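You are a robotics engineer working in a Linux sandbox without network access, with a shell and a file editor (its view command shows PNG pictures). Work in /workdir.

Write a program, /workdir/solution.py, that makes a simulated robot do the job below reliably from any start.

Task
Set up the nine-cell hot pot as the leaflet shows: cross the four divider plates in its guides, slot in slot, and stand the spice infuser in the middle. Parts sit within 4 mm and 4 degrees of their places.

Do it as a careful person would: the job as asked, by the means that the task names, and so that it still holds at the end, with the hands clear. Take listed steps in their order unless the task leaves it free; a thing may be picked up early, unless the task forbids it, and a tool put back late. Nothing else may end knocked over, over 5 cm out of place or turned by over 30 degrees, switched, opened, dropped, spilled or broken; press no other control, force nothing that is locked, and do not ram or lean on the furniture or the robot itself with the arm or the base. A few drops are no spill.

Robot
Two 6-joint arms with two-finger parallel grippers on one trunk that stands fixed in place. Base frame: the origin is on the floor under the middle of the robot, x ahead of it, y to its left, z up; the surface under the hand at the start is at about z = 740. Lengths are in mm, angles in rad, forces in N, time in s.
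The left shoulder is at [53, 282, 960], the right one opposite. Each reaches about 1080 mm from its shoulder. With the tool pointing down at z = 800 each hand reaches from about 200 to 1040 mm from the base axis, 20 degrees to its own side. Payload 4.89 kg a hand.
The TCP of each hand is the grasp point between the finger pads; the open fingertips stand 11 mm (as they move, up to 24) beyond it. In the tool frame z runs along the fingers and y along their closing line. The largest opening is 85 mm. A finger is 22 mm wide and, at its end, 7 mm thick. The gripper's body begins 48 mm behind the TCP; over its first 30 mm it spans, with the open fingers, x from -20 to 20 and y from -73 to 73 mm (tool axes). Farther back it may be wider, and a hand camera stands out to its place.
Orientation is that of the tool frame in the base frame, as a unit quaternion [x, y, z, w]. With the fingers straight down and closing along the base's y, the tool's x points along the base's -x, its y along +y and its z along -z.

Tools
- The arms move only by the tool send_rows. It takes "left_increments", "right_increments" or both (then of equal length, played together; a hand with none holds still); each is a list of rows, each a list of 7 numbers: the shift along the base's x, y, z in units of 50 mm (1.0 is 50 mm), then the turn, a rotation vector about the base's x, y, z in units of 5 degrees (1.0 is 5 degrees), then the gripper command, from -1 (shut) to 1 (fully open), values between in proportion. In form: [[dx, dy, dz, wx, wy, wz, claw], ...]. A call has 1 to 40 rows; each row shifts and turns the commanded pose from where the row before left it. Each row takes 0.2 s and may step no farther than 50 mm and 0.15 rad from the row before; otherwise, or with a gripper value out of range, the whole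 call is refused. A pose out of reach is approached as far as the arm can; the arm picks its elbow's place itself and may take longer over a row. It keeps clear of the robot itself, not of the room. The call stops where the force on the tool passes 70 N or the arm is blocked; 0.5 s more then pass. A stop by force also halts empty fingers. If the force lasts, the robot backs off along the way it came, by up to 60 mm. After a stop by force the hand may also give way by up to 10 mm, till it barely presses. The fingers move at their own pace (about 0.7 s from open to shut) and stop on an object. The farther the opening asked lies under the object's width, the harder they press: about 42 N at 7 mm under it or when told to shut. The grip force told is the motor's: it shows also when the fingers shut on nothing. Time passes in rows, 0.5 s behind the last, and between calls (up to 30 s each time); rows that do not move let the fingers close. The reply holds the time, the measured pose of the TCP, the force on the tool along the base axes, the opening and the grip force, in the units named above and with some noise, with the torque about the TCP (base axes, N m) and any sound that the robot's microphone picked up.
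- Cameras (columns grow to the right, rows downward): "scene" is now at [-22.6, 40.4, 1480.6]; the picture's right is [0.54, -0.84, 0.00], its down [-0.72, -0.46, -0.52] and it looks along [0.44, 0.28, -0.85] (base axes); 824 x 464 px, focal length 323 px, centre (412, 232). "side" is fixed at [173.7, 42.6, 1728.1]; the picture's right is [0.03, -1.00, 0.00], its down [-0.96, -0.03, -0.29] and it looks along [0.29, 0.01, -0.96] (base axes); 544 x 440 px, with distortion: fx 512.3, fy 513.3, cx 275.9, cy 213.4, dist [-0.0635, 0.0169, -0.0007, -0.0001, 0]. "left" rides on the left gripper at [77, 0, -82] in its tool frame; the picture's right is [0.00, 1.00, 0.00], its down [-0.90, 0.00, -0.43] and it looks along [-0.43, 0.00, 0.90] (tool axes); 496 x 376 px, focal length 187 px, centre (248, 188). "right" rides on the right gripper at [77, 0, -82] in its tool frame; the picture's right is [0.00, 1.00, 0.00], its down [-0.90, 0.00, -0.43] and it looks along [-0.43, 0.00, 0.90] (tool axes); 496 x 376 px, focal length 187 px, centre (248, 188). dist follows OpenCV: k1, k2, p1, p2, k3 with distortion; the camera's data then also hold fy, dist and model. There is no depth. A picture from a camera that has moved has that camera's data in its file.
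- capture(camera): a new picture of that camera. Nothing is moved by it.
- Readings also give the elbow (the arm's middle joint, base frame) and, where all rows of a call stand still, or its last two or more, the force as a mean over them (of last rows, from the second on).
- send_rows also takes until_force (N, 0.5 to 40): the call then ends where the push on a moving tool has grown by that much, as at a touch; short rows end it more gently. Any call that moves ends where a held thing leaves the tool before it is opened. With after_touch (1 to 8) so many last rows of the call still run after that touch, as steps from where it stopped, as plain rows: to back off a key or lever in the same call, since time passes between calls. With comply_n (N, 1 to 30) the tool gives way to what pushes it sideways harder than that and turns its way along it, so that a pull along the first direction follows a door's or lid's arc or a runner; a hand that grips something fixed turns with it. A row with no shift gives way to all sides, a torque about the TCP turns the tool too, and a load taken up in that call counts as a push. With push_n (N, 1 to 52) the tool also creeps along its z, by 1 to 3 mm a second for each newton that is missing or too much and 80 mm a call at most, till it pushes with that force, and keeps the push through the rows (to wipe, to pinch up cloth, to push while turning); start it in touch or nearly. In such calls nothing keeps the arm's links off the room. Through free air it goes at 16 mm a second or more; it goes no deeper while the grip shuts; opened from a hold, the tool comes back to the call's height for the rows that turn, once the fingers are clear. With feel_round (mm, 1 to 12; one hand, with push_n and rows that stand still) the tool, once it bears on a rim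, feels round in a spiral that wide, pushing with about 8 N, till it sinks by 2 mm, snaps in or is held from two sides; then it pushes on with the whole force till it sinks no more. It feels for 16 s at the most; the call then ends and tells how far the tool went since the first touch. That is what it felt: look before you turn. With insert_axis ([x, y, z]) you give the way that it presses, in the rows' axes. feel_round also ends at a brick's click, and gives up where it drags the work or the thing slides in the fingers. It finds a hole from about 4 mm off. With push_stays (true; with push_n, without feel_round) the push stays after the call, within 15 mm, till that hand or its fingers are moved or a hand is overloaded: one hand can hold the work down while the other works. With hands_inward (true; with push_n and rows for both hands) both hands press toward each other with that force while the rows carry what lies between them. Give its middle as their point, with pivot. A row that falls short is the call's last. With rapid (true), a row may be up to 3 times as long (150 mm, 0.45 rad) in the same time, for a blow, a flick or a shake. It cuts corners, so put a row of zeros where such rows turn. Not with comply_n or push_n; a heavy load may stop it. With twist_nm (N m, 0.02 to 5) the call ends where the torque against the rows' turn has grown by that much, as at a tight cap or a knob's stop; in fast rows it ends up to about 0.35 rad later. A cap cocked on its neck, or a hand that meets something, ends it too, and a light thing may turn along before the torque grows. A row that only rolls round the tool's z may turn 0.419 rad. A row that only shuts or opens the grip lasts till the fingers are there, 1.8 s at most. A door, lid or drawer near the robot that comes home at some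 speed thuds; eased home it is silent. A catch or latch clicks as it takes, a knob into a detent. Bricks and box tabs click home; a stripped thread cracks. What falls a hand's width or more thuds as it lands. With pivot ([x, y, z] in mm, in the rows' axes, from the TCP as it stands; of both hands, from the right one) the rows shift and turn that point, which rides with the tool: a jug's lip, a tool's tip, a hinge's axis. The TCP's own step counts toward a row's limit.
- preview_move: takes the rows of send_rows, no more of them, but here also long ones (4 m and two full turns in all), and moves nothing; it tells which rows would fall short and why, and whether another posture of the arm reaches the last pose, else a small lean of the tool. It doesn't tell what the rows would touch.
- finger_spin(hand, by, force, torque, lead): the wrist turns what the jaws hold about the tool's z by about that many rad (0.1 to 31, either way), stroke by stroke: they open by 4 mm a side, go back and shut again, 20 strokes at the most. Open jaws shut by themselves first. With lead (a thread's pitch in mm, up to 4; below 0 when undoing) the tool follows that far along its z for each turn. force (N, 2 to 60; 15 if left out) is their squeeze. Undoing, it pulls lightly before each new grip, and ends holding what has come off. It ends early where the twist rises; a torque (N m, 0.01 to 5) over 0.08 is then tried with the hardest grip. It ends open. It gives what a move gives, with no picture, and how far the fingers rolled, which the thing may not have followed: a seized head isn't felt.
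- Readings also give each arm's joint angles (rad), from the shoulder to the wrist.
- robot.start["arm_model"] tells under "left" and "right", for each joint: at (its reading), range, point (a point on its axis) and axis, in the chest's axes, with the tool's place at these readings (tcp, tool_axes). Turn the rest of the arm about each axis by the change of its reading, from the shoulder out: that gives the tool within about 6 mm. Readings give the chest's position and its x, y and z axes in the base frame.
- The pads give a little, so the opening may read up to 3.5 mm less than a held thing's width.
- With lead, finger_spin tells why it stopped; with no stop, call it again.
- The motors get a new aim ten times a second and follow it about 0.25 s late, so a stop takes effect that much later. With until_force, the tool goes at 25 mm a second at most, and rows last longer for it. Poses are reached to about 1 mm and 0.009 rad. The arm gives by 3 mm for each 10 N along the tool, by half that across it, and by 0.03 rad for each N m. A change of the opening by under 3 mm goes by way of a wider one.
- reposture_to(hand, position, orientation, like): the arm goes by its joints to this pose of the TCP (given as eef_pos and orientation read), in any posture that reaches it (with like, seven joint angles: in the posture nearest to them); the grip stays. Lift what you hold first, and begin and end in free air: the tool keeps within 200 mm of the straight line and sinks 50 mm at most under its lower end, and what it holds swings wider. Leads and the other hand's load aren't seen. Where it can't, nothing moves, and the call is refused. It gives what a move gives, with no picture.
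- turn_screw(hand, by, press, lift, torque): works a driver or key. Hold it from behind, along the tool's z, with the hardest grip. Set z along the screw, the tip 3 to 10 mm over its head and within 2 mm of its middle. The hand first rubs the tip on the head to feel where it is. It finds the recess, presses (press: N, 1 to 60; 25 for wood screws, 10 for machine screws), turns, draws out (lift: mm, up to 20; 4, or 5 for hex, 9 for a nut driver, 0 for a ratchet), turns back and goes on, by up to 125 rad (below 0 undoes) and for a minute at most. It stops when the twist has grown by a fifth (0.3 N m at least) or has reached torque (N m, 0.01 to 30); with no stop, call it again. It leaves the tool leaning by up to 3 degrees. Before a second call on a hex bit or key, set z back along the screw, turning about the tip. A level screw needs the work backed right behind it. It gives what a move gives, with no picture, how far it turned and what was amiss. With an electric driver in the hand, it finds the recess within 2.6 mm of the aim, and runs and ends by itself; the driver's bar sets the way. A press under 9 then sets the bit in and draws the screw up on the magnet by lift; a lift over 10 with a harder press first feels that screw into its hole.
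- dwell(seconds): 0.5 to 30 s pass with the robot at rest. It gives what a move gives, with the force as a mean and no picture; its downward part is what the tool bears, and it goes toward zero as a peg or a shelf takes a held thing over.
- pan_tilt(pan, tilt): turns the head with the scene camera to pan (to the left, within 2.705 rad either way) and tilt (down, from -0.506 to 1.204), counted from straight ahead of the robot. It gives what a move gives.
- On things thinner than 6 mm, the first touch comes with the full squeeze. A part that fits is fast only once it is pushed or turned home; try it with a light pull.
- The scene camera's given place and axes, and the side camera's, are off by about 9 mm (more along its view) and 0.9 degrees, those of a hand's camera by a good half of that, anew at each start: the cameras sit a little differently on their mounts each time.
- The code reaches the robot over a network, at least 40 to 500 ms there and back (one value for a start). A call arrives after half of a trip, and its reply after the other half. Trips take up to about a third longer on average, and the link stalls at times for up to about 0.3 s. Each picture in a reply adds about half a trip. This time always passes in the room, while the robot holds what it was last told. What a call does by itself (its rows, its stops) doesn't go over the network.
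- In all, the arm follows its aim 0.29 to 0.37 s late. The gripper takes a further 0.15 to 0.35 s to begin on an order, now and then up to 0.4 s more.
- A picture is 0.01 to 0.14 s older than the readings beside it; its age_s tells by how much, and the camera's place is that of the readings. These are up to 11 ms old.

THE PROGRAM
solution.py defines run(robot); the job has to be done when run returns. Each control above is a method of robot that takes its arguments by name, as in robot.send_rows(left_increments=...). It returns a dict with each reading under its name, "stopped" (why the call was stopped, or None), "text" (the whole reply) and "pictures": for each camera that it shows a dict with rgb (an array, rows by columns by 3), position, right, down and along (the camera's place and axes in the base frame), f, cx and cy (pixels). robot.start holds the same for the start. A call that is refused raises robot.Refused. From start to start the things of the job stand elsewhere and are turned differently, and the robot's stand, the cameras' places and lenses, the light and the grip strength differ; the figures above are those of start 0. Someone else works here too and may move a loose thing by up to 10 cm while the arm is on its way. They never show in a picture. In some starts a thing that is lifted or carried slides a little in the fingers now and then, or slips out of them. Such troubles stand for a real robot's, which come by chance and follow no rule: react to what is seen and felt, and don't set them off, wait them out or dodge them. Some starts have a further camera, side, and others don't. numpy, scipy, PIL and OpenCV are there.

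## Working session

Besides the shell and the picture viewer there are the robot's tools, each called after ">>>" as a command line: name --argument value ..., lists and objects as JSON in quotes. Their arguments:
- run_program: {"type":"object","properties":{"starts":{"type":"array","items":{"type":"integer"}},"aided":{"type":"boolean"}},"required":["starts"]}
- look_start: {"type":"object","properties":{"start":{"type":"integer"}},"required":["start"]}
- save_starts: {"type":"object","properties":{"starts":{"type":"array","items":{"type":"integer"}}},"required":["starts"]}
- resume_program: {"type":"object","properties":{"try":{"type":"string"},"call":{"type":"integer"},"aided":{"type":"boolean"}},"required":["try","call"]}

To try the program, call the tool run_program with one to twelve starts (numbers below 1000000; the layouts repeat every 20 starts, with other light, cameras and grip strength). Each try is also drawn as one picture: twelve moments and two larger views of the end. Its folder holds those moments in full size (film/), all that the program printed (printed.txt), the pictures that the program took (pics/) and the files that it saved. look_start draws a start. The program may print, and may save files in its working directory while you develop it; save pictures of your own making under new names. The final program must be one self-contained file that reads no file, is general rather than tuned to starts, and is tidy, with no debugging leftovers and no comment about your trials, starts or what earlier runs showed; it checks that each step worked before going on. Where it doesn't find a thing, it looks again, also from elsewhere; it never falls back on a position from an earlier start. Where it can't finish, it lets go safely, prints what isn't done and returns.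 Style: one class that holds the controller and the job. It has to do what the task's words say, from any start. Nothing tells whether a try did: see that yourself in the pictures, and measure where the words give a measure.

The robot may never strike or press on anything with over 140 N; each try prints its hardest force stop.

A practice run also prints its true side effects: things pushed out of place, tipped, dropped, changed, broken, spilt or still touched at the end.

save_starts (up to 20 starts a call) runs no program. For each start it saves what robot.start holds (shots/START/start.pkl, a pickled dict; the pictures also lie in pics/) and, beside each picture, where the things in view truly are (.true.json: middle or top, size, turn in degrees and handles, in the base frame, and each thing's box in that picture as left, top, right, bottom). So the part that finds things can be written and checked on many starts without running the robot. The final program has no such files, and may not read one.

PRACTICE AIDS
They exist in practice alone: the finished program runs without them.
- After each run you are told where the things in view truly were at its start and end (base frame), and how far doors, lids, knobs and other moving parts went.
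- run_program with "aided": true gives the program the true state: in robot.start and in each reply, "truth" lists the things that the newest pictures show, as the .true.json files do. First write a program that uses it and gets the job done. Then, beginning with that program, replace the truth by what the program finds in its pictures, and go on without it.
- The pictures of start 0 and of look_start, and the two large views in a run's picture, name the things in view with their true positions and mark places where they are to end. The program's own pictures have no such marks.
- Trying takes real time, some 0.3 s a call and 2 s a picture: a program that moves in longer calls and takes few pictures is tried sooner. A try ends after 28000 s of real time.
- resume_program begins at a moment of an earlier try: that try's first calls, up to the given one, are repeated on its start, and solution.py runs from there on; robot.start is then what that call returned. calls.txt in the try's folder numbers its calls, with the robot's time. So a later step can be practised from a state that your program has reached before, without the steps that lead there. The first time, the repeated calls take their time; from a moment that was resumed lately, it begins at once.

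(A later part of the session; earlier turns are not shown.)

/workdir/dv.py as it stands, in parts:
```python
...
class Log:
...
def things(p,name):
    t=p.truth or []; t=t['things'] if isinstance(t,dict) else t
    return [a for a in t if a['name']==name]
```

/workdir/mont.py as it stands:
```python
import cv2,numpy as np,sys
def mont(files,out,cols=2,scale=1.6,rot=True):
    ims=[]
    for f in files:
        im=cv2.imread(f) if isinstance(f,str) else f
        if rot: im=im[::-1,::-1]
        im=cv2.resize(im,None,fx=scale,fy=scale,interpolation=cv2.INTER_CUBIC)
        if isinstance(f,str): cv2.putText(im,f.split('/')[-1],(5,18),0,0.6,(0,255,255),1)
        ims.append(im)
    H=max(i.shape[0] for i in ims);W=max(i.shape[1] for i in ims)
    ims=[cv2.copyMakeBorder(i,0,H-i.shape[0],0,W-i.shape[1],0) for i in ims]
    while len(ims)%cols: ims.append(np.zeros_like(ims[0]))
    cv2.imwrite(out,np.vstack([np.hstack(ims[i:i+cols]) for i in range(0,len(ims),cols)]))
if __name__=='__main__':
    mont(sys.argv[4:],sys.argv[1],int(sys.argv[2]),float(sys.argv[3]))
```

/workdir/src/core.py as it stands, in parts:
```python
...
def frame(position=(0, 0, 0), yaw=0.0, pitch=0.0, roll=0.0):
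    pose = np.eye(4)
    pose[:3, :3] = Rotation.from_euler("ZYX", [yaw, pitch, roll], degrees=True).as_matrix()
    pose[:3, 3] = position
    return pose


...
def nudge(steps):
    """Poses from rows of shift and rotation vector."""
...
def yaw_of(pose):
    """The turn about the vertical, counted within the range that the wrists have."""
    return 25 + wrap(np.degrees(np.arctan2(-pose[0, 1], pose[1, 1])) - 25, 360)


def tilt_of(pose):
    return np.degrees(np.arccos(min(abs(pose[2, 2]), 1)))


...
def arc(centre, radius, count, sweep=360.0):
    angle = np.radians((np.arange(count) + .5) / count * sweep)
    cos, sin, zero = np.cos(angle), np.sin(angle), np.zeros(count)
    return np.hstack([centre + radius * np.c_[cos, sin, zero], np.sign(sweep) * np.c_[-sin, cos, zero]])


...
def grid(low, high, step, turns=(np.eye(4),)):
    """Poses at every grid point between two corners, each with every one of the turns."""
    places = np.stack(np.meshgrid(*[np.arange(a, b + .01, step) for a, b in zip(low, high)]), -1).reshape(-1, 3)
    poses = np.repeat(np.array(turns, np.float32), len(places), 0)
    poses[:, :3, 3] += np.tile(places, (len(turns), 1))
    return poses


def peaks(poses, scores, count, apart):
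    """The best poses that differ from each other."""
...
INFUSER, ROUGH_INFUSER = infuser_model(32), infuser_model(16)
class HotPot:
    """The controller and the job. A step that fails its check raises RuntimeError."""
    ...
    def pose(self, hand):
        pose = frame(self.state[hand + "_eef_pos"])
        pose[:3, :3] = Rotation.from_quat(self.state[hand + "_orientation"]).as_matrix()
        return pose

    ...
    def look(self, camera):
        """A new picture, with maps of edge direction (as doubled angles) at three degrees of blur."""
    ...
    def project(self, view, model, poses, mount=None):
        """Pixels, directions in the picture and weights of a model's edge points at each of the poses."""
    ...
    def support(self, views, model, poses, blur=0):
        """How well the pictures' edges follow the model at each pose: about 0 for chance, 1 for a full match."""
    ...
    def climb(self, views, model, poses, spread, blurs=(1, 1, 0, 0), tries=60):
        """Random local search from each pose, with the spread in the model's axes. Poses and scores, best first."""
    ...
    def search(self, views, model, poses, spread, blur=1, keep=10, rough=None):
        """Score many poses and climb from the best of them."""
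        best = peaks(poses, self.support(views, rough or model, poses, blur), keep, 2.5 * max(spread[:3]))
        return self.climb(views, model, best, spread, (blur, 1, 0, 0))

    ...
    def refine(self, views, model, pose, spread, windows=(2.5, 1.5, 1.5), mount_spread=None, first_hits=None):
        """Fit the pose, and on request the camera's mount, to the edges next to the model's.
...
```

View /workdir/tmp/a.png

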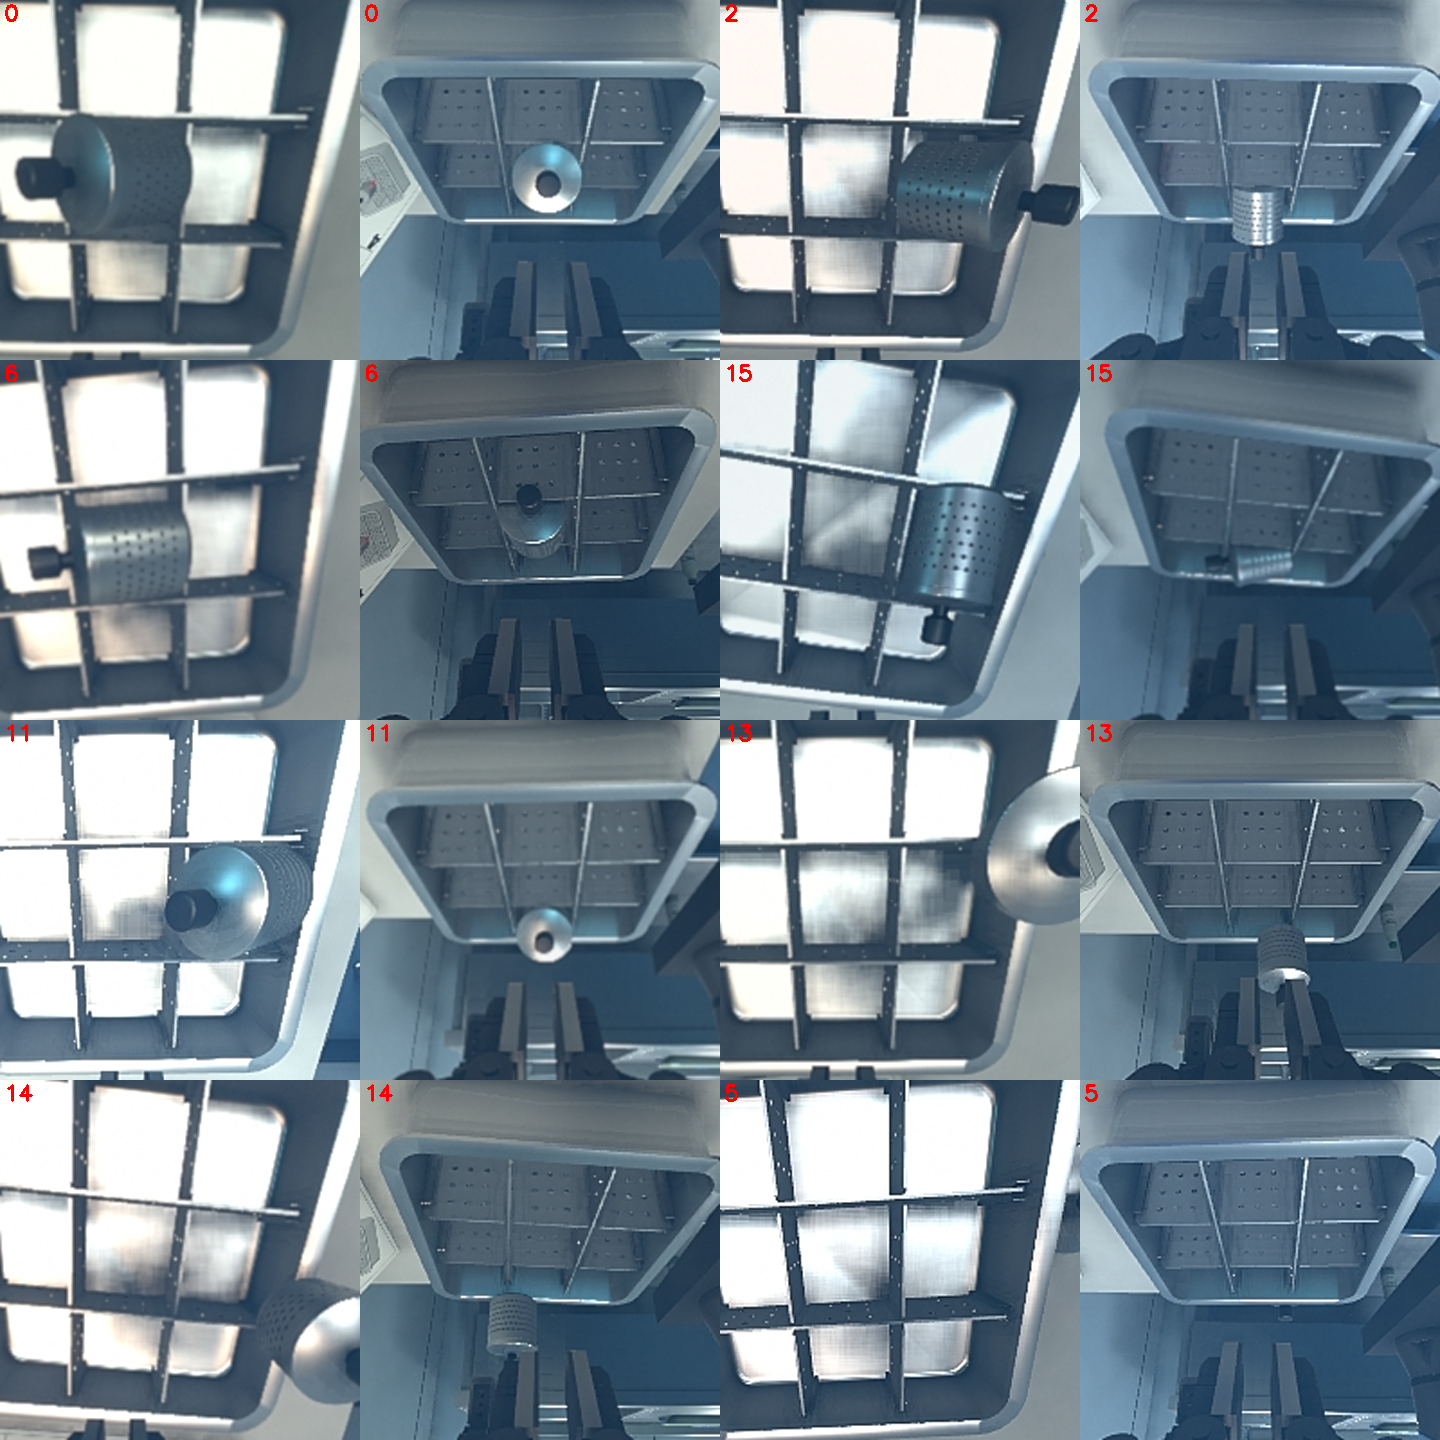

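```bash
cd /workdir && cat > t34.py <<'E'
from dv import *
# collect triples of search views with truth
sets=[]
for run in sorted(r[5:] for r in glob.glob('runs/017*')+glob.glob('runs/018*')):
    L=Log(run); J=L.job
    ps=[p for p in L.pics if p.tag.endswith('find_infuser') and p.cam=='left']
    seen={}
    i=0
    while i+2<len(ps):
        a,b,c=ps[i:i+3]
        yaws=[yaw_of(frame()@np.block([[Rotation.from_quat(p.state['left_orientation']).as_matrix(),np.zeros((3,1))],[0,0,0,1]])) for p in (a,b,c)]
        if abs(yaws[0]+90)<5 and abs(yaws[1])<5 and abs(yaws[2]-90)<5:
            aside=round((b.state['left_eef_pos'][1]-a.pot[1,3])/100)
            T=[things(p,'spice infuser')[0] for p in L.pics if p.n>=a.n and things(p,'spice infuser')][:1]
            Tb=[things(p,'spice infuser')[0] for p in L.pics if p.n<=c.n and things(p,'spice infuser')][-1:]
            here=any(things(p,'spice infuser') for p in (a,b,c))
            t=(Tb if here else T or [dict(centre=[0,0,0],tilt=-1)])[0]
            key=(aside,tuple(t['centre']))
            if key not in seen:
                seen[key]=1
                sets.append(dict(run=run,n=a.n,aside=aside,truth=t,pot=a.pot,mount=a.mount,pics=[(p.cam,p.state,p.reply) for p in (a,b,c)]))
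                print(run,a.n,aside,t['centre'],t['tilt'],here)
            i+=3
        else: i+=1
for s in sets:
    s['pics']=[(c,{k:v for k,v in st.items() if k not in('pictures','truth')},dict(pictures={c:r['pictures'][c]})) for c,st,r in s['pics']]
pickle.dump(sets,open('tmp/tipped.pkl','wb'))
E
python t34.py
```

```text
017_start0 69 2 [388.0, 363.0, 773.0] 89 True
017_start1 70 2 [513.0, 381.0, 773.0] 89 True
017_start1 127 2 [535.0, 381.0, 773.0] 89 True
017_start1 160 2 [552.0, 356.0, 773.0] 89 True
017_start1 194 2 [512.0, 357.0, 773.0] 89 True
017_start3 66 2 [386.0, 594.0, 33.0] 89 True
017_start3 72 0 [386.0, 594.0, 33.0] 89 True
017_start3 78 -2 [386.0, 594.0, 33.0] 89 True
017_start4 98 2 [20.0, 1018.0, 33.0] 89 True
017_start4 104 0 [20.0, 1018.0, 33.0] 89 True
017_start5 69 2 [336.0, 269.0, 773.0] 89 True
017_start6 68 2 [541.0, 407.0, 773.0] 89 True
017_start6 74 0 [541.0, 407.0, 773.0] 89 True
017_start6 80 -2 [541.0, 407.0, 773.0] 89 True
017_start8 71 2 [489.0, 359.0, 772.0] 89 True
017_start9 64 2 [423.0, 343.0, 773.0] 89 True
018_start0 348 2 [415.0, 147.0, 843.0] 48 True
018_start0 375 0 [415.0, 147.0, 843.0] 48 True
018_start10 327 2 [255.0, 347.0, 792.0] 0 True
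018_start11 339 2 [399.0, 238.0, 846.0] 48 True
018_start11 377 0 [399.0, 238.0, 846.0] 48 True
018_start13 345 2 [409.0, 363.0, 880.0] 12 True
018_start13 378 0 [409.0, 363.0, 880.0] 12 True
018_start13 472 2 [409.0, 365.0, 880.0] 11 True
018_start13 478 0 [409.0, 365.0, 880.0] 11 True
018_start14 347 2 [425.0, 370.0, 882.0] 0 True
018_start14 382 0 [425.0, 370.0, 882.0] 0 True
018_start14 410 2 [425.0, 371.0, 882.0] 0 True
018_start14 518 0 [425.0, 371.0, 882.0] 0 True
018_start15 365 2 [412.0, 261.0, 823.0] 75 True
018_start15 392 0 [412.0, 261.0, 823.0] 75 True
018_start2 342 2 [387.0, 245.0, 846.0] 47 True
018_start6 344 2 [500.0, 165.0, 823.0] 75 True
018_start6 350 0 [500.0, 165.0, 823.0] 75 True
```

```bash
cd /workdir && cat > t35.py <<'E'
from dv import *
from multiprocessing import Pool
sets=pickle.load(open('tmp/tipped.pkl','rb'))
class R:
    def __init__(s,S): s.start=S['pics'][0][1]
    def capture(s,camera): return s.cur
def load(S):
    r=R(S); J=HotPot(r); J.mount=S['mount']; J.pot=S['pot']; views=[]
    for c,st,rep in S['pics']:
        r.cur=rep; J.state=st; v=J.look(c); v.rgb=rep['pictures'][c]['rgb']; views.append(v)
    return J,views
KN=41
def darkness(J,views,pts):
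    tot=[]
    for v in views:
        if not hasattr(v,'blob'):
            g=np.log(v.image.mean(2)+10); v.blob=(cv2.GaussianBlur(g,(0,0),S2)-cv2.GaussianBlur(g,(0,0),S1))*v.clear
        eye=np.linalg.inv(v.pose@nudge(J.mount[v.camera])); q=pts@eye[:3,:3].T+eye[:3,3]
        uv=np.round(q[:,:2]/np.maximum(q[:,2:],1)*v.focal+v.centre).astype(int)
        tot.append(v.blob[np.clip(uv[:,1],0,v.blob.shape[0]-1),np.clip(uv[:,0],0,v.blob.shape[1]-1)])
    tot=np.array(tot); return (tot.mean(0)+tot.min(0))/2
S1,S2=2.5,9
TURNS=np.array([frame(yaw=y,pitch=p)@frame((0,0,-KN)) for p in range(0,101,8) for y in np.linspace(0,360,max(1,int(45*np.sin(np.radians(p)))),endpoint=False)])
def one(k):
    S=sets[k]; J,views=load(S); t0=time.time(); c=np.array(S['truth']['centre'])
    P=J.pot@grid((-260,-300,28),(260,360,190),4)
    d=darkness(J,views,P[:,:3,3]); kn=peaks(P,d,40,12); dk=darkness(J,views,kn[:,:3,3])
    dist=np.linalg.norm(kn[:,:3,3]-c,axis=1); rank=np.flatnonzero(np.abs(dist-KN)<7)
    poses=(kn[:,None]@TURNS).reshape(-1,4,4)
    f,s=J.search(views,INFUSER,poses,(2,2,2,4,4,0),1,30)
    f,s=J.climb(views,INFUSER,f[:12],(1,1,1,2,2,0),(1,0,0))
    dk2=darkness(J,views,(f@(0,0,KN,1))[:,:3]); e=np.linalg.norm(f[:,:3,3]-c,axis=1)
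    ok=e<7; i=np.flatnonzero(ok); j=np.flatnonzero(e>15)
    txt='%s a%d tilt %d rank %s dk %s'%(S['run'],S['aside'],S['truth']['tilt'],rank[:2],dk[rank[:1]])
    if len(i): txt+=' TRUE %.2f dk %.2f e%.0f t%.0f'%(s[i[0]],dk2[i[0]],e[i[0]],tilt_of(f[i[0]]))
    if len(j): b=j[np.argmax(s[j]+dk2[j])]; txt+=' | false %.2f dk %.2f e%.0f'%(s[b],dk2[b],e[b])
    return txt+' %.0fs'%(time.time()-t0)
if __name__=='__main__':
    cv2.setNumThreads(1)
    with Pool(2) as P:
        for t in P.imap(one,range(len(sets))): print(t,flush=True)
E
timeout 560 python t35.py
```

```text
017_start0 a2 tilt 89 rank [0 1] dk [0.33] TRUE 0.63 dk 0.16 e3 t89 | false 0.49 dk 0.31 e15 2s
017_start1 a2 tilt 89 rank [0 1] dk [0.46] TRUE 0.60 dk 0.31 e5 t89 | false 0.52 dk 0.44 e17 2s
017_start1 a2 tilt 89 rank [0 6] dk [0.33] TRUE 0.74 dk 0.22 e2 t89 | false 0.43 dk 0.16 e144 2s
017_start1 a2 tilt 89 rank [0 1] dk [0.36] TRUE 0.67 dk 0.23 e2 t89 | false 0.45 dk 0.14 e136 2s
017_start1 a2 tilt 89 rank [0 1] dk [0.46] TRUE 0.59 dk 0.34 e2 t89 | false 0.52 dk 0.42 e15 2s
017_start3 a2 tilt 89 rank [] dk [] | false 0.48 dk 0.11 e808 2s
017_start3 a0 tilt 89 rank [] dk [] | false 0.48 dk 0.33 e887 2s
017_start3 a-2 tilt 89 rank [] dk [] | false 0.43 dk 0.22 e895 2s
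017_start4 a2 tilt 89 rank [] dk [] | false 0.47 dk 0.08 e1236 1s
017_start4 a0 tilt 89 rank [] dk [] | false 0.44 dk 0.26 e1300 2s
017_start5 a2 tilt 89 rank [1 2] dk [0.28] TRUE 0.79 dk 0.14 e2 t90 | false 0.47 dk 0.12 e194 1s
017_start6 a2 tilt 89 rank [1 6] dk [0.23] | false 0.45 dk 0.19 e153 2s
017_start6 a0 tilt 89 rank [] dk [] | false 0.46 dk 0.27 e188 1s
017_start6 a-2 tilt 89 rank [] dk [] | false 0.35 dk 0.21 e374 2s
017_start8 a2 tilt 89 rank [0 1] dk [0.45] TRUE 0.82 dk 0.39 e2 t87 2s
017_start9 a2 tilt 89 rank [0 7] dk [0.3] TRUE 0.68 dk 0.13 e3 t88 | false 0.47 dk 0.07 e120 2s
018_start0 a2 tilt 48 rank [] dk [] | false 0.48 dk 0.01 e113 2s
018_start0 a0 tilt 48 rank [] dk [] TRUE 0.55 dk 0.17 e5 t48 | false 0.45 dk 0.21 e23 2s
018_start10 a2 tilt 0 rank [] dk [] TRUE 0.68 dk 0.04 e2 t1 | false 0.46 dk 0.03 e252 2s
018_start11 a2 tilt 48 rank [] dk [] | false 0.37 dk 0.16 e93 2s
018_start11 a0 tilt 48 rank [ 3 37] dk [0.26] TRUE 0.80 dk 0.15 e2 t48 | false 0.45 dk 0.23 e150 2s
018_start13 a2 tilt 12 rank [30] dk [0.14] | false 0.39 dk 0.16 e91 1s
018_start13 a0 tilt 12 rank [] dk [] | false 0.48 dk 0.29 e158 2s
018_start13 a2 tilt 11 rank [21] dk [0.16] | false 0.38 dk 0.16 e90 1s
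018_start13 a0 tilt 11 rank [] dk [] | false 0.52 dk 0.27 e146 1s
018_start14 a2 tilt 0 rank [ 1 34] dk [0.29] TRUE 0.78 dk -0.02 e2 t0 | false 0.36 dk 0.38 e27 2s
018_start14 a0 tilt 0 rank [] dk [] | false 0.56 dk 0.26 e215 1s
018_start14 a2 tilt 0 rank [ 1 13] dk [0.28] TRUE 0.75 dk 0.01 e2 t1 | false 0.37 dk 0.29 e20 1s
018_start14 a0 tilt 0 rank [] dk [] | false 0.55 dk 0.30 e211 1s
018_start15 a2 tilt 75 rank [2 6] dk [0.24] | false 0.28 dk 0.23 e85 1s
018_start15 a0 tilt 75 rank [2 3] dk [0.31] TRUE 0.55 dk 0.19 e5 t87 | false 0.48 dk 0.27 e163 2s
018_start2 a2 tilt 47 rank [ 8 25] dk [0.2] TRUE 0.73 dk 0.04 e2 t47 | false 0.43 dk 0.14 e22 2s
018_start6 a2 tilt 75 rank [] dk [] | false 0.35 dk 0.20 e121 2s
018_start6 a0 tilt 75 rank [ 2 26] dk [0.27] TRUE 0.64 dk 0.11 e5 t69 | false 0.42 dk 0.23 e112 1s
```

```bash
cd /workdir && cat > t36.py <<'E'
from t35 import *
def ball_model(radius,count):
    ring=arc((0,0,0),radius,count).reshape(-1,2,3)
    def model(eye):
        z=eye/np.linalg.norm(eye,axis=1,keepdims=True); x=np.cross(z,(1,0,0)); x/=np.linalg.norm(x,axis=1,keepdims=True)
        axes=np.stack([x,np.cross(z,x),z],1)
        return (ring.reshape(-1,3)@axes).reshape(len(eye),-1,6),np.ones(count)
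    return model
def contrast(J,views,poses):
    out=[]
    IN,OUT=ball_model(5,5),ball_model(19,10)
    for v in views:
        g=np.log(cv2.GaussianBlur(cv2.erode(v.image.mean(2),np.ones((2,2))),(0,0),1.2)+10).astype(np.float32); r=[]
        for first in range(0,len(poses),20000):
            a=[]
            for m in (IN,OUT):
                u,w,*_=J.project(v,m,poses[first:first+20000]); a.append(cv2.remap(g,u.astype(np.float32),w.astype(np.float32),cv2.INTER_LINEAR,borderMode=cv2.BORDER_REPLICATE))
            r.append(np.median(a[1],1)-a[0].mean(1))
        out.append(np.concatenate(r))
    return np.array(out)
def one(k):
    S=sets[k]; J,views=load(S); t0=time.time(); c=np.array(S['truth']['centre'])
    if c[2]<100 or (S['aside']==-2): return None
    P=J.pot@grid((-200,-160,28),(200,330,190),5)
    txt='%s a%d tilt %d'%(S['run'],S['aside'],S['truth']['tilt'])
    C=contrast(J,views,P); e=J.support(views,ball_model(11.5,10),P,1)
    for name,d in (('edge',e),('mean',C.mean(0)),('mm',(C.mean(0)+C.min(0))/2),('mix',e+C.mean(0))):
        kn=peaks(P,d,60,12); dist=np.linalg.norm(kn[:,:3,3]-c,axis=1); rank=np.flatnonzero(np.abs(dist-KN)<5)
        txt+=' | %s %s'%(name,rank[:1])
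    return txt+' %.0fs'%(time.time()-t0)
if __name__=='__main__':
    cv2.setNumThreads(1)
    with Pool(2) as P:
        for t in P.imap(one,range(len(sets))):
            if t: print(t,flush=True)
E
timeout 560 python t36.py
```

```text
017_start0 a2 tilt 89 | edge [0] | mean [0] | mm [0] | mix [0] 4s
017_start1 a2 tilt 89 | edge [0] | mean [0] | mm [1] | mix [0] 3s
017_start1 a2 tilt 89 | edge [0] | mean [0] | mm [0] | mix [0] 3s
017_start1 a2 tilt 89 | edge [0] | mean [1] | mm [1] | mix [0] 3s
017_start1 a2 tilt 89 | edge [0] | mean [0] | mm [5] | mix [0] 3s
017_start5 a2 tilt 89 | edge [0] | mean [1] | mm [2] | mix [0] 3s
017_start6 a2 tilt 89 | edge [4] | mean [20] | mm [8] | mix [0] 3s
017_start6 a0 tilt 89 | edge [] | mean [] | mm [] | mix [] 3s
017_start8 a2 tilt 89 | edge [0] | mean [0] | mm [0] | mix [0] 4s
017_start9 a2 tilt 89 | edge [0] | mean [18] | mm [19] | mix [0] 3s
018_start0 a2 tilt 48 | edge [] | mean [] | mm [23] | mix [] 4s
018_start0 a0 tilt 48 | edge [0] | mean [0] | mm [1] | mix [0] 4s
018_start10 a2 tilt 0 | edge [9] | mean [5] | mm [25] | mix [36] 3s
018_start11 a2 tilt 48 | edge [44] | mean [] | mm [] | mix [57] 4s
018_start11 a0 tilt 48 | edge [0] | mean [12] | mm [2] | mix [0] 4s
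018_start13 a2 tilt 12 | edge [0] | mean [9] | mm [11] | mix [0] 3s
018_start13 a0 tilt 12 | edge [0] | mean [16] | mm [33] | mix [0] 4s
018_start13 a2 tilt 11 | edge [0] | mean [] | mm [] | mix [0] 3s
018_start13 a0 tilt 11 | edge [0] | mean [37] | mm [10] | mix [0] 3s
018_start14 a2 tilt 0 | edge [0] | mean [1] | mm [0] | mix [0] 4s
018_start14 a0 tilt 0 | edge [0] | mean [] | mm [] | mix [] 3s
018_start14 a2 tilt 0 | edge [0] | mean [0] | mm [0] | mix [0] 4s
018_start14 a0 tilt 0 | edge [] | mean [] | mm [] | mix [] 3s
018_start15 a2 tilt 75 | edge [28] | mean [1] | mm [1] | mix [8] 3s
018_start15 a0 tilt 75 | edge [0] | mean [0] | mm [1] | mix [0] 4s
018_start2 a2 tilt 47 | edge [12] | mean [10] | mm [10] | mix [0] 3s
018_start6 a2 tilt 75 | edge [] | mean [12] | mm [8] | mix [28] 4s
018_start6 a0 tilt 75 | edge [0] | mean [1] | mm [6] | mix [0] 3s
```

```bash
cd /workdir && cat > t37.py <<'E'
from t36 import *
BALL=ball_model(11.5,12)
def one(k):
    S=sets[k]; J,views=load(S); t0=time.time(); c=np.array(S['truth']['centre'])
    P=J.pot@grid((-260,-300,28),(260,360,190),5)
    kn,ks=J.search(views,BALL,P,(2,2,2,0,0,0),keep=16)
    poses=(kn[:8,None]@TURNS).reshape(-1,4,4)
    f,s=J.search(views,INFUSER,poses,(1.5,1.5,1.5,4,4,0),1,20)
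    f,s=J.climb(views,INFUSER,f[:10],(1,1,1,2,2,0),(1,0,0))
    b=J.support(views,BALL,f@frame((0,0,KN)),1); e=np.linalg.norm(f[:,:3,3]-c,axis=1)
    i=np.flatnonzero(e<7); j=np.flatnonzero(e>15)
    txt='%s a%d tilt %d'%(S['run'],S['aside'],S['truth']['tilt'])
    if len(i):
        r,sh=J.refine(views,INFUSER,f[i[0]],(3,3,3,4,4,0))
        txt+=' TRUE %.2f b %.2f e%.0f t%.0f -> e%.0f t%.0f sh %.2f'%(s[i[0]],b[i[0]],e[i[0]],tilt_of(f[i[0]]),np.linalg.norm(r[:3,3]-c),tilt_of(r),sh)
    if len(j): n=j[np.argmax(s[j]+b[j])]; txt+=' | false %.2f b %.2f e%.0f (max %.2f)'%(s[n],b[n],e[n],s[j].max())
    return txt+' %.0fs'%(time.time()-t0)
if __name__=='__main__':
    cv2.setNumThreads(1)
    with Pool(2) as P:
        for t in P.imap(one,range(len(sets))):
            if t: print(t,flush=True)
E
timeout 560 python t37.py
```

```text
017_start0 a2 tilt 89 TRUE 0.63 b 0.57 e3 t89 -> e4 t88 sh 0.55 | false 0.44 b 0.78 e38 (max 0.48) 3s
017_start1 a2 tilt 89 TRUE 0.75 b 0.84 e1 t87 -> e1 t87 sh 0.68 3s
017_start1 a2 tilt 89 TRUE 0.74 b 0.65 e2 t89 -> e2 t89 sh 0.68 | false 0.42 b 0.51 e292 (max 0.45) 3s
017_start1 a2 tilt 89 TRUE 0.67 b 0.70 e2 t89 -> e1 t88 sh 0.65 | false 0.41 b 0.80 e53 (max 0.42) 3s
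017_start1 a2 tilt 89 TRUE 0.63 b 0.79 e1 t87 -> e1 t87 sh 0.61 3s
017_start3 a2 tilt 89 | false 0.42 b 0.49 e938 (max 0.42) 2s
017_start3 a0 tilt 89 | false 0.44 b 0.57 e804 (max 0.51) 3s
017_start3 a-2 tilt 89 | false 0.43 b 0.43 e876 (max 0.43) 2s
017_start4 a2 tilt 89 | false 0.59 b 0.40 e1431 (max 0.60) 3s
017_start4 a0 tilt 89 | false 0.44 b 0.49 e1437 (max 0.44) 3s
017_start5 a2 tilt 89 TRUE 0.77 b 0.65 e1 t90 -> e1 t88 sh 0.70 | false 0.54 b 0.54 e448 (max 0.54) 3s
017_start6 a2 tilt 89 TRUE 0.58 b 0.50 e1 t87 -> e1 t87 sh 0.57 | false 0.41 b 0.41 e318 (max 0.44) 3s
017_start6 a0 tilt 89 | false 0.38 b 0.47 e476 (max 0.38) 3s
017_start6 a-2 tilt 89 | false 0.44 b 0.60 e451 (max 0.44) 3s
017_start8 a2 tilt 89 TRUE 0.82 b 0.88 e2 t87 -> e1 t86 sh 0.70 | false 0.52 b 0.48 e387 (max 0.52) 3s
017_start9 a2 tilt 89 TRUE 0.70 b 0.67 e2 t89 -> e2 t89 sh 0.63 3s
018_start0 a2 tilt 48 | false 0.43 b 0.42 e155 (max 0.43) 3s
018_start0 a0 tilt 48 TRUE 0.69 b 0.66 e2 t49 -> e1 t48 sh 0.56 | false 0.49 b 0.50 e212 (max 0.49) 2s
018_start10 a2 tilt 0 | false 0.49 b 0.51 e450 (max 0.49) 3s
018_start11 a2 tilt 48 | false 0.59 b 0.48 e269 (max 0.59) 2s
018_start11 a0 tilt 48 TRUE 0.80 b 0.72 e1 t47 -> e1 t48 sh 0.67 | false 0.56 b 0.63 e287 (max 0.57) 2s
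018_start13 a2 tilt 12 TRUE 0.63 b 0.55 e1 t12 -> e1 t11 sh 0.60 | false 0.45 b 0.48 e318 (max 0.46) 2s
018_start13 a0 tilt 12 TRUE 0.83 b 0.72 e1 t12 -> e1 t12 sh 0.69 2s
018_start13 a2 tilt 11 TRUE 0.62 b 0.54 e1 t11 -> e1 t11 sh 0.53 | false 0.38 b 0.50 e271 (max 0.40) 2s
018_start13 a0 tilt 11 TRUE 0.81 b 0.69 e1 t13 -> e1 t12 sh 0.69 3s
018_start14 a2 tilt 0 TRUE 0.77 b 0.66 e2 t0 -> e2 t0 sh 0.67 2s
018_start14 a0 tilt 0 TRUE 0.70 b 0.68 e1 t0 -> e1 t0 sh 0.62 | false 0.53 b 0.48 e348 (max 0.53) 3s
018_start14 a2 tilt 0 TRUE 0.77 b 0.66 e2 t0 -> e2 t0 sh 0.66 | false 0.46 b 0.23 e259 (max 0.46) 3s
018_start14 a0 tilt 0 TRUE 0.68 b 0.60 e1 t0 -> e1 t1 sh 0.58 | false 0.46 b 0.50 e348 (max 0.49) 2s
018_start15 a2 tilt 75 | false 0.42 b 0.48 e247 (max 0.43) 3s
018_start15 a0 tilt 75 TRUE 0.63 b 0.56 e2 t75 -> e1 t74 sh 0.51 | false 0.47 b 0.59 e250 (max 0.58) 2s
018_start2 a2 tilt 47 TRUE 0.74 b 0.71 e2 t46 -> e2 t46 sh 0.66 3s
018_start6 a2 tilt 75 | false 0.41 b 0.46 e208 (max 0.46) 2s
018_start6 a0 tilt 75 TRUE 0.64 b 0.64 e5 t69 -> e3 t70 sh 0.50 3s
```

```bash
cd /workdir && for s in 0 2 6 13 14 15 11; do echo == $s; awk '/STAGED/{f=1} f' runs/018_start$s/notes.txt | grep -E "standing_infuser>search" | sed -E 's/.*\] \[([0-9.]+).*/\1/' | sort -r | head -4 | tr '\n' ' '; echo; done; echo; awk '$1>=296 && $1<=345' runs/018_start10/notes.txt | grep -v -E "is_seated|pic |RAISE|track_pot|overview|TRUTH|edge_is" | cut -c1-150; awk '$1>=445 && $1<=452' runs/018_start13/notes.txt | cut -c1-150
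```

```text
== 0
0.99 0.95 0.91 0.65 
== 2
0.39 0.39 0.39 0.38 
== 6
0.43 0.43 0.43 0.37 
== 13
0.47 0.47 0.47 0.47 
== 14
0.52 0.52 0.52 0.51 
== 15
0.4 0.4 0.39 0.39 
== 11
1.05 0.96 0.85 0.7 

297 407.0 standing_infuser>search (P[403.9 157.3 793.7   0.    0.    0. ] [0.24 0.24 0.24 0.24])
297 407.0 next_step>standing_infuser None
303 419.9 standing_infuser>search (P[346.2 381.9 793.7   0.    0.    0. ] [0.89 0.89 0.88 0.4 ])
303 419.9 standing_infuser>refine (P[347.7 383.4 791.7   0.    0.    0. ] 0.75)
303 419.9 find_infuser>standing_infuser P[347.7 383.4 791.7   0.    0.    0. ]
305 423.9 standing_infuser>search (P[346.9 382.7 793.7   0.    0.    0. ] [1.03 1.03 1.03 1.03])
305 423.9 standing_infuser>refine (P[346.8 382.3 791.7   0.    0.    0. ] 0.72)
305 423.9 find_infuser>standing_infuser P[346.8 382.3 791.7   0.    0.    0. ]
305 423.9 set_infuser>find_infuser P[346.8 382.3 791.7   0.    0.    0. ]
306 423.9 plan_grasp>reaches True
306 423.9 pick_infuser>plan_grasp (P[0. 0. 0. 0. 0. 0.] P[  0.   0.  50. 180.   0. 180.] ns)
309 428.1 standing_infuser>search (P[339.1 379.8 793.7   0.    0.    0. ] [0.11 0.07 0.07 0.06])
309 428.1 pick_infuser>standing_infuser None
309 428.1 SETBACK the infuser is no longer where it was seen
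319 447.5 standing_infuser>search (P[393.6 159.9 793.7   0.    0.    0. ] [0.29 0.29 0.29 0.29])
319 447.5 next_step>standing_infuser None
325 460.2 standing_infuser>search (P[256.9 347.  793.7   0.    0.    0. ] [0.44 0.41 0.41 0.41])
325 460.2 find_infuser>standing_infuser None
331 473.6 standing_infuser>search (P[255.3 345.2 793.7   0.    0.    0. ] [0.71 0.71 0.33 0.33])
331 473.6 standing_infuser>refine (P[254.7 345.  791.7   0.    0.    0. ] 0.64)
331 473.6 find_infuser>standing_infuser P[254.7 345.  791.7   0.    0.    0. ]
331 473.6 set_infuser>find_infuser P[254.7 345.  791.7   0.    0.    0. ]
332 473.6 plan_grasp>reaches False
333 473.6 plan_grasp>reaches False
334 473.6 plan_grasp>reaches False
335 473.6 plan_grasp>reaches False
336 473.6 plan_grasp>reaches False
337 473.6 plan_grasp>reaches False
338 473.6 plan_grasp>reaches False
339 473.6 plan_grasp>reaches False
340 473.6 plan_grasp>reaches False
341 473.6 plan_grasp>reaches False
342 473.6 plan_grasp>reaches False
343 473.6 plan_grasp>reaches False
344 473.6 plan_grasp>reaches False
345 473.6 plan_grasp>reaches False
446 842.5 pic left set_infuser/pick_infuser
446 842.5 tipped_infuser>search (P[ 494.5  255.   839.     0.1   70.1 -177.2] [0.44 0.39])
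446 842.5 tipped_infuser>refine (P[493.7 255.1 840.9  -0.   69.5 179.9] 0.39)
446 842.5 pick_infuser>tipped_infuser P[493.7 255.1 840.9  -0.   69.5 179.9]
448 847.4 take>touches False
451 852.6 RAISE take the left hand does not hold the part
451 852.6 RAISE pick_infuser the left hand does not hold the part
451 852.6 RAISE set_infuser the left hand does not hold the part
451 852.6 RAISE next_step the left hand does not hold the part
451 852.6 SETBACK the left hand does not hold the part
451 852.6 TRUTH [('squ', [439.0, 261.0, 785.0], -89.0, 0), ('pla', [472.0, -2.0, 758.0], -94.0, 0), ('div', [438.0, 301.0, 784.0], 1.0, 0), ('div', [4
```

```bash
cd /workdir && grep -h -B1 "next_step>standing_infuser P" runs/015*/notes.txt runs/012*/notes.txt runs/009*/notes.txt runs/018*/notes.txt -B2 | grep search | sed -E 's/.*\] \[([0-9.]+).*/\1/' | sort | tr '\n' ' '; echo;  grep -h -B1 "next_step>standing_infuser None" runs/015*/notes.txt runs/012*/notes.txt runs/018*/notes.txt | grep search | sed -E 's/.*\] \[([0-9.]+).*/\1/' | sort -r | head -12 | tr '\n' ' '; echo; grep -h -B2 "pick_infuser>standing_infuser P" runs/015*/notes.txt runs/017*/notes.txt runs/018*/notes.txt | grep search | sed -E 's/.*\] \[([0-9.]+).*/\1/' | sort | tr '\n' ' '
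```

```text
0.56 0.57 0.57 0.58 0.59 0.6 0.61 0.61 0.61 0.61 0.61 0.62 0.62 0.62 0.63 0.63 0.63 0.63 0.64 0.64 0.64 0.64 0.65 0.65 0.65 0.66 0.66 0.66 0.66 0.66 0.67 0.67 0.67 0.67 0.68 0.69 0.69 0.69 0.69 0.7 0.7 0.7 0.72 
0.33 0.33 0.31 0.31 0.31 0.31 0.31 0.31 0.31 0.31 0.3 0.3 
0.75 0.76 0.83 0.83 0.84 0.87 0.92 0.93 0.94 0.94 0.95 0.95 0.96 0.96 0.96 0.97 0.97 0.97 0.97 0.98 0.98 0.99 0.99 0.99 0.99 0.99 0.99 0.99 1. 1. 1.01 1.01 1.03 1.04 
```

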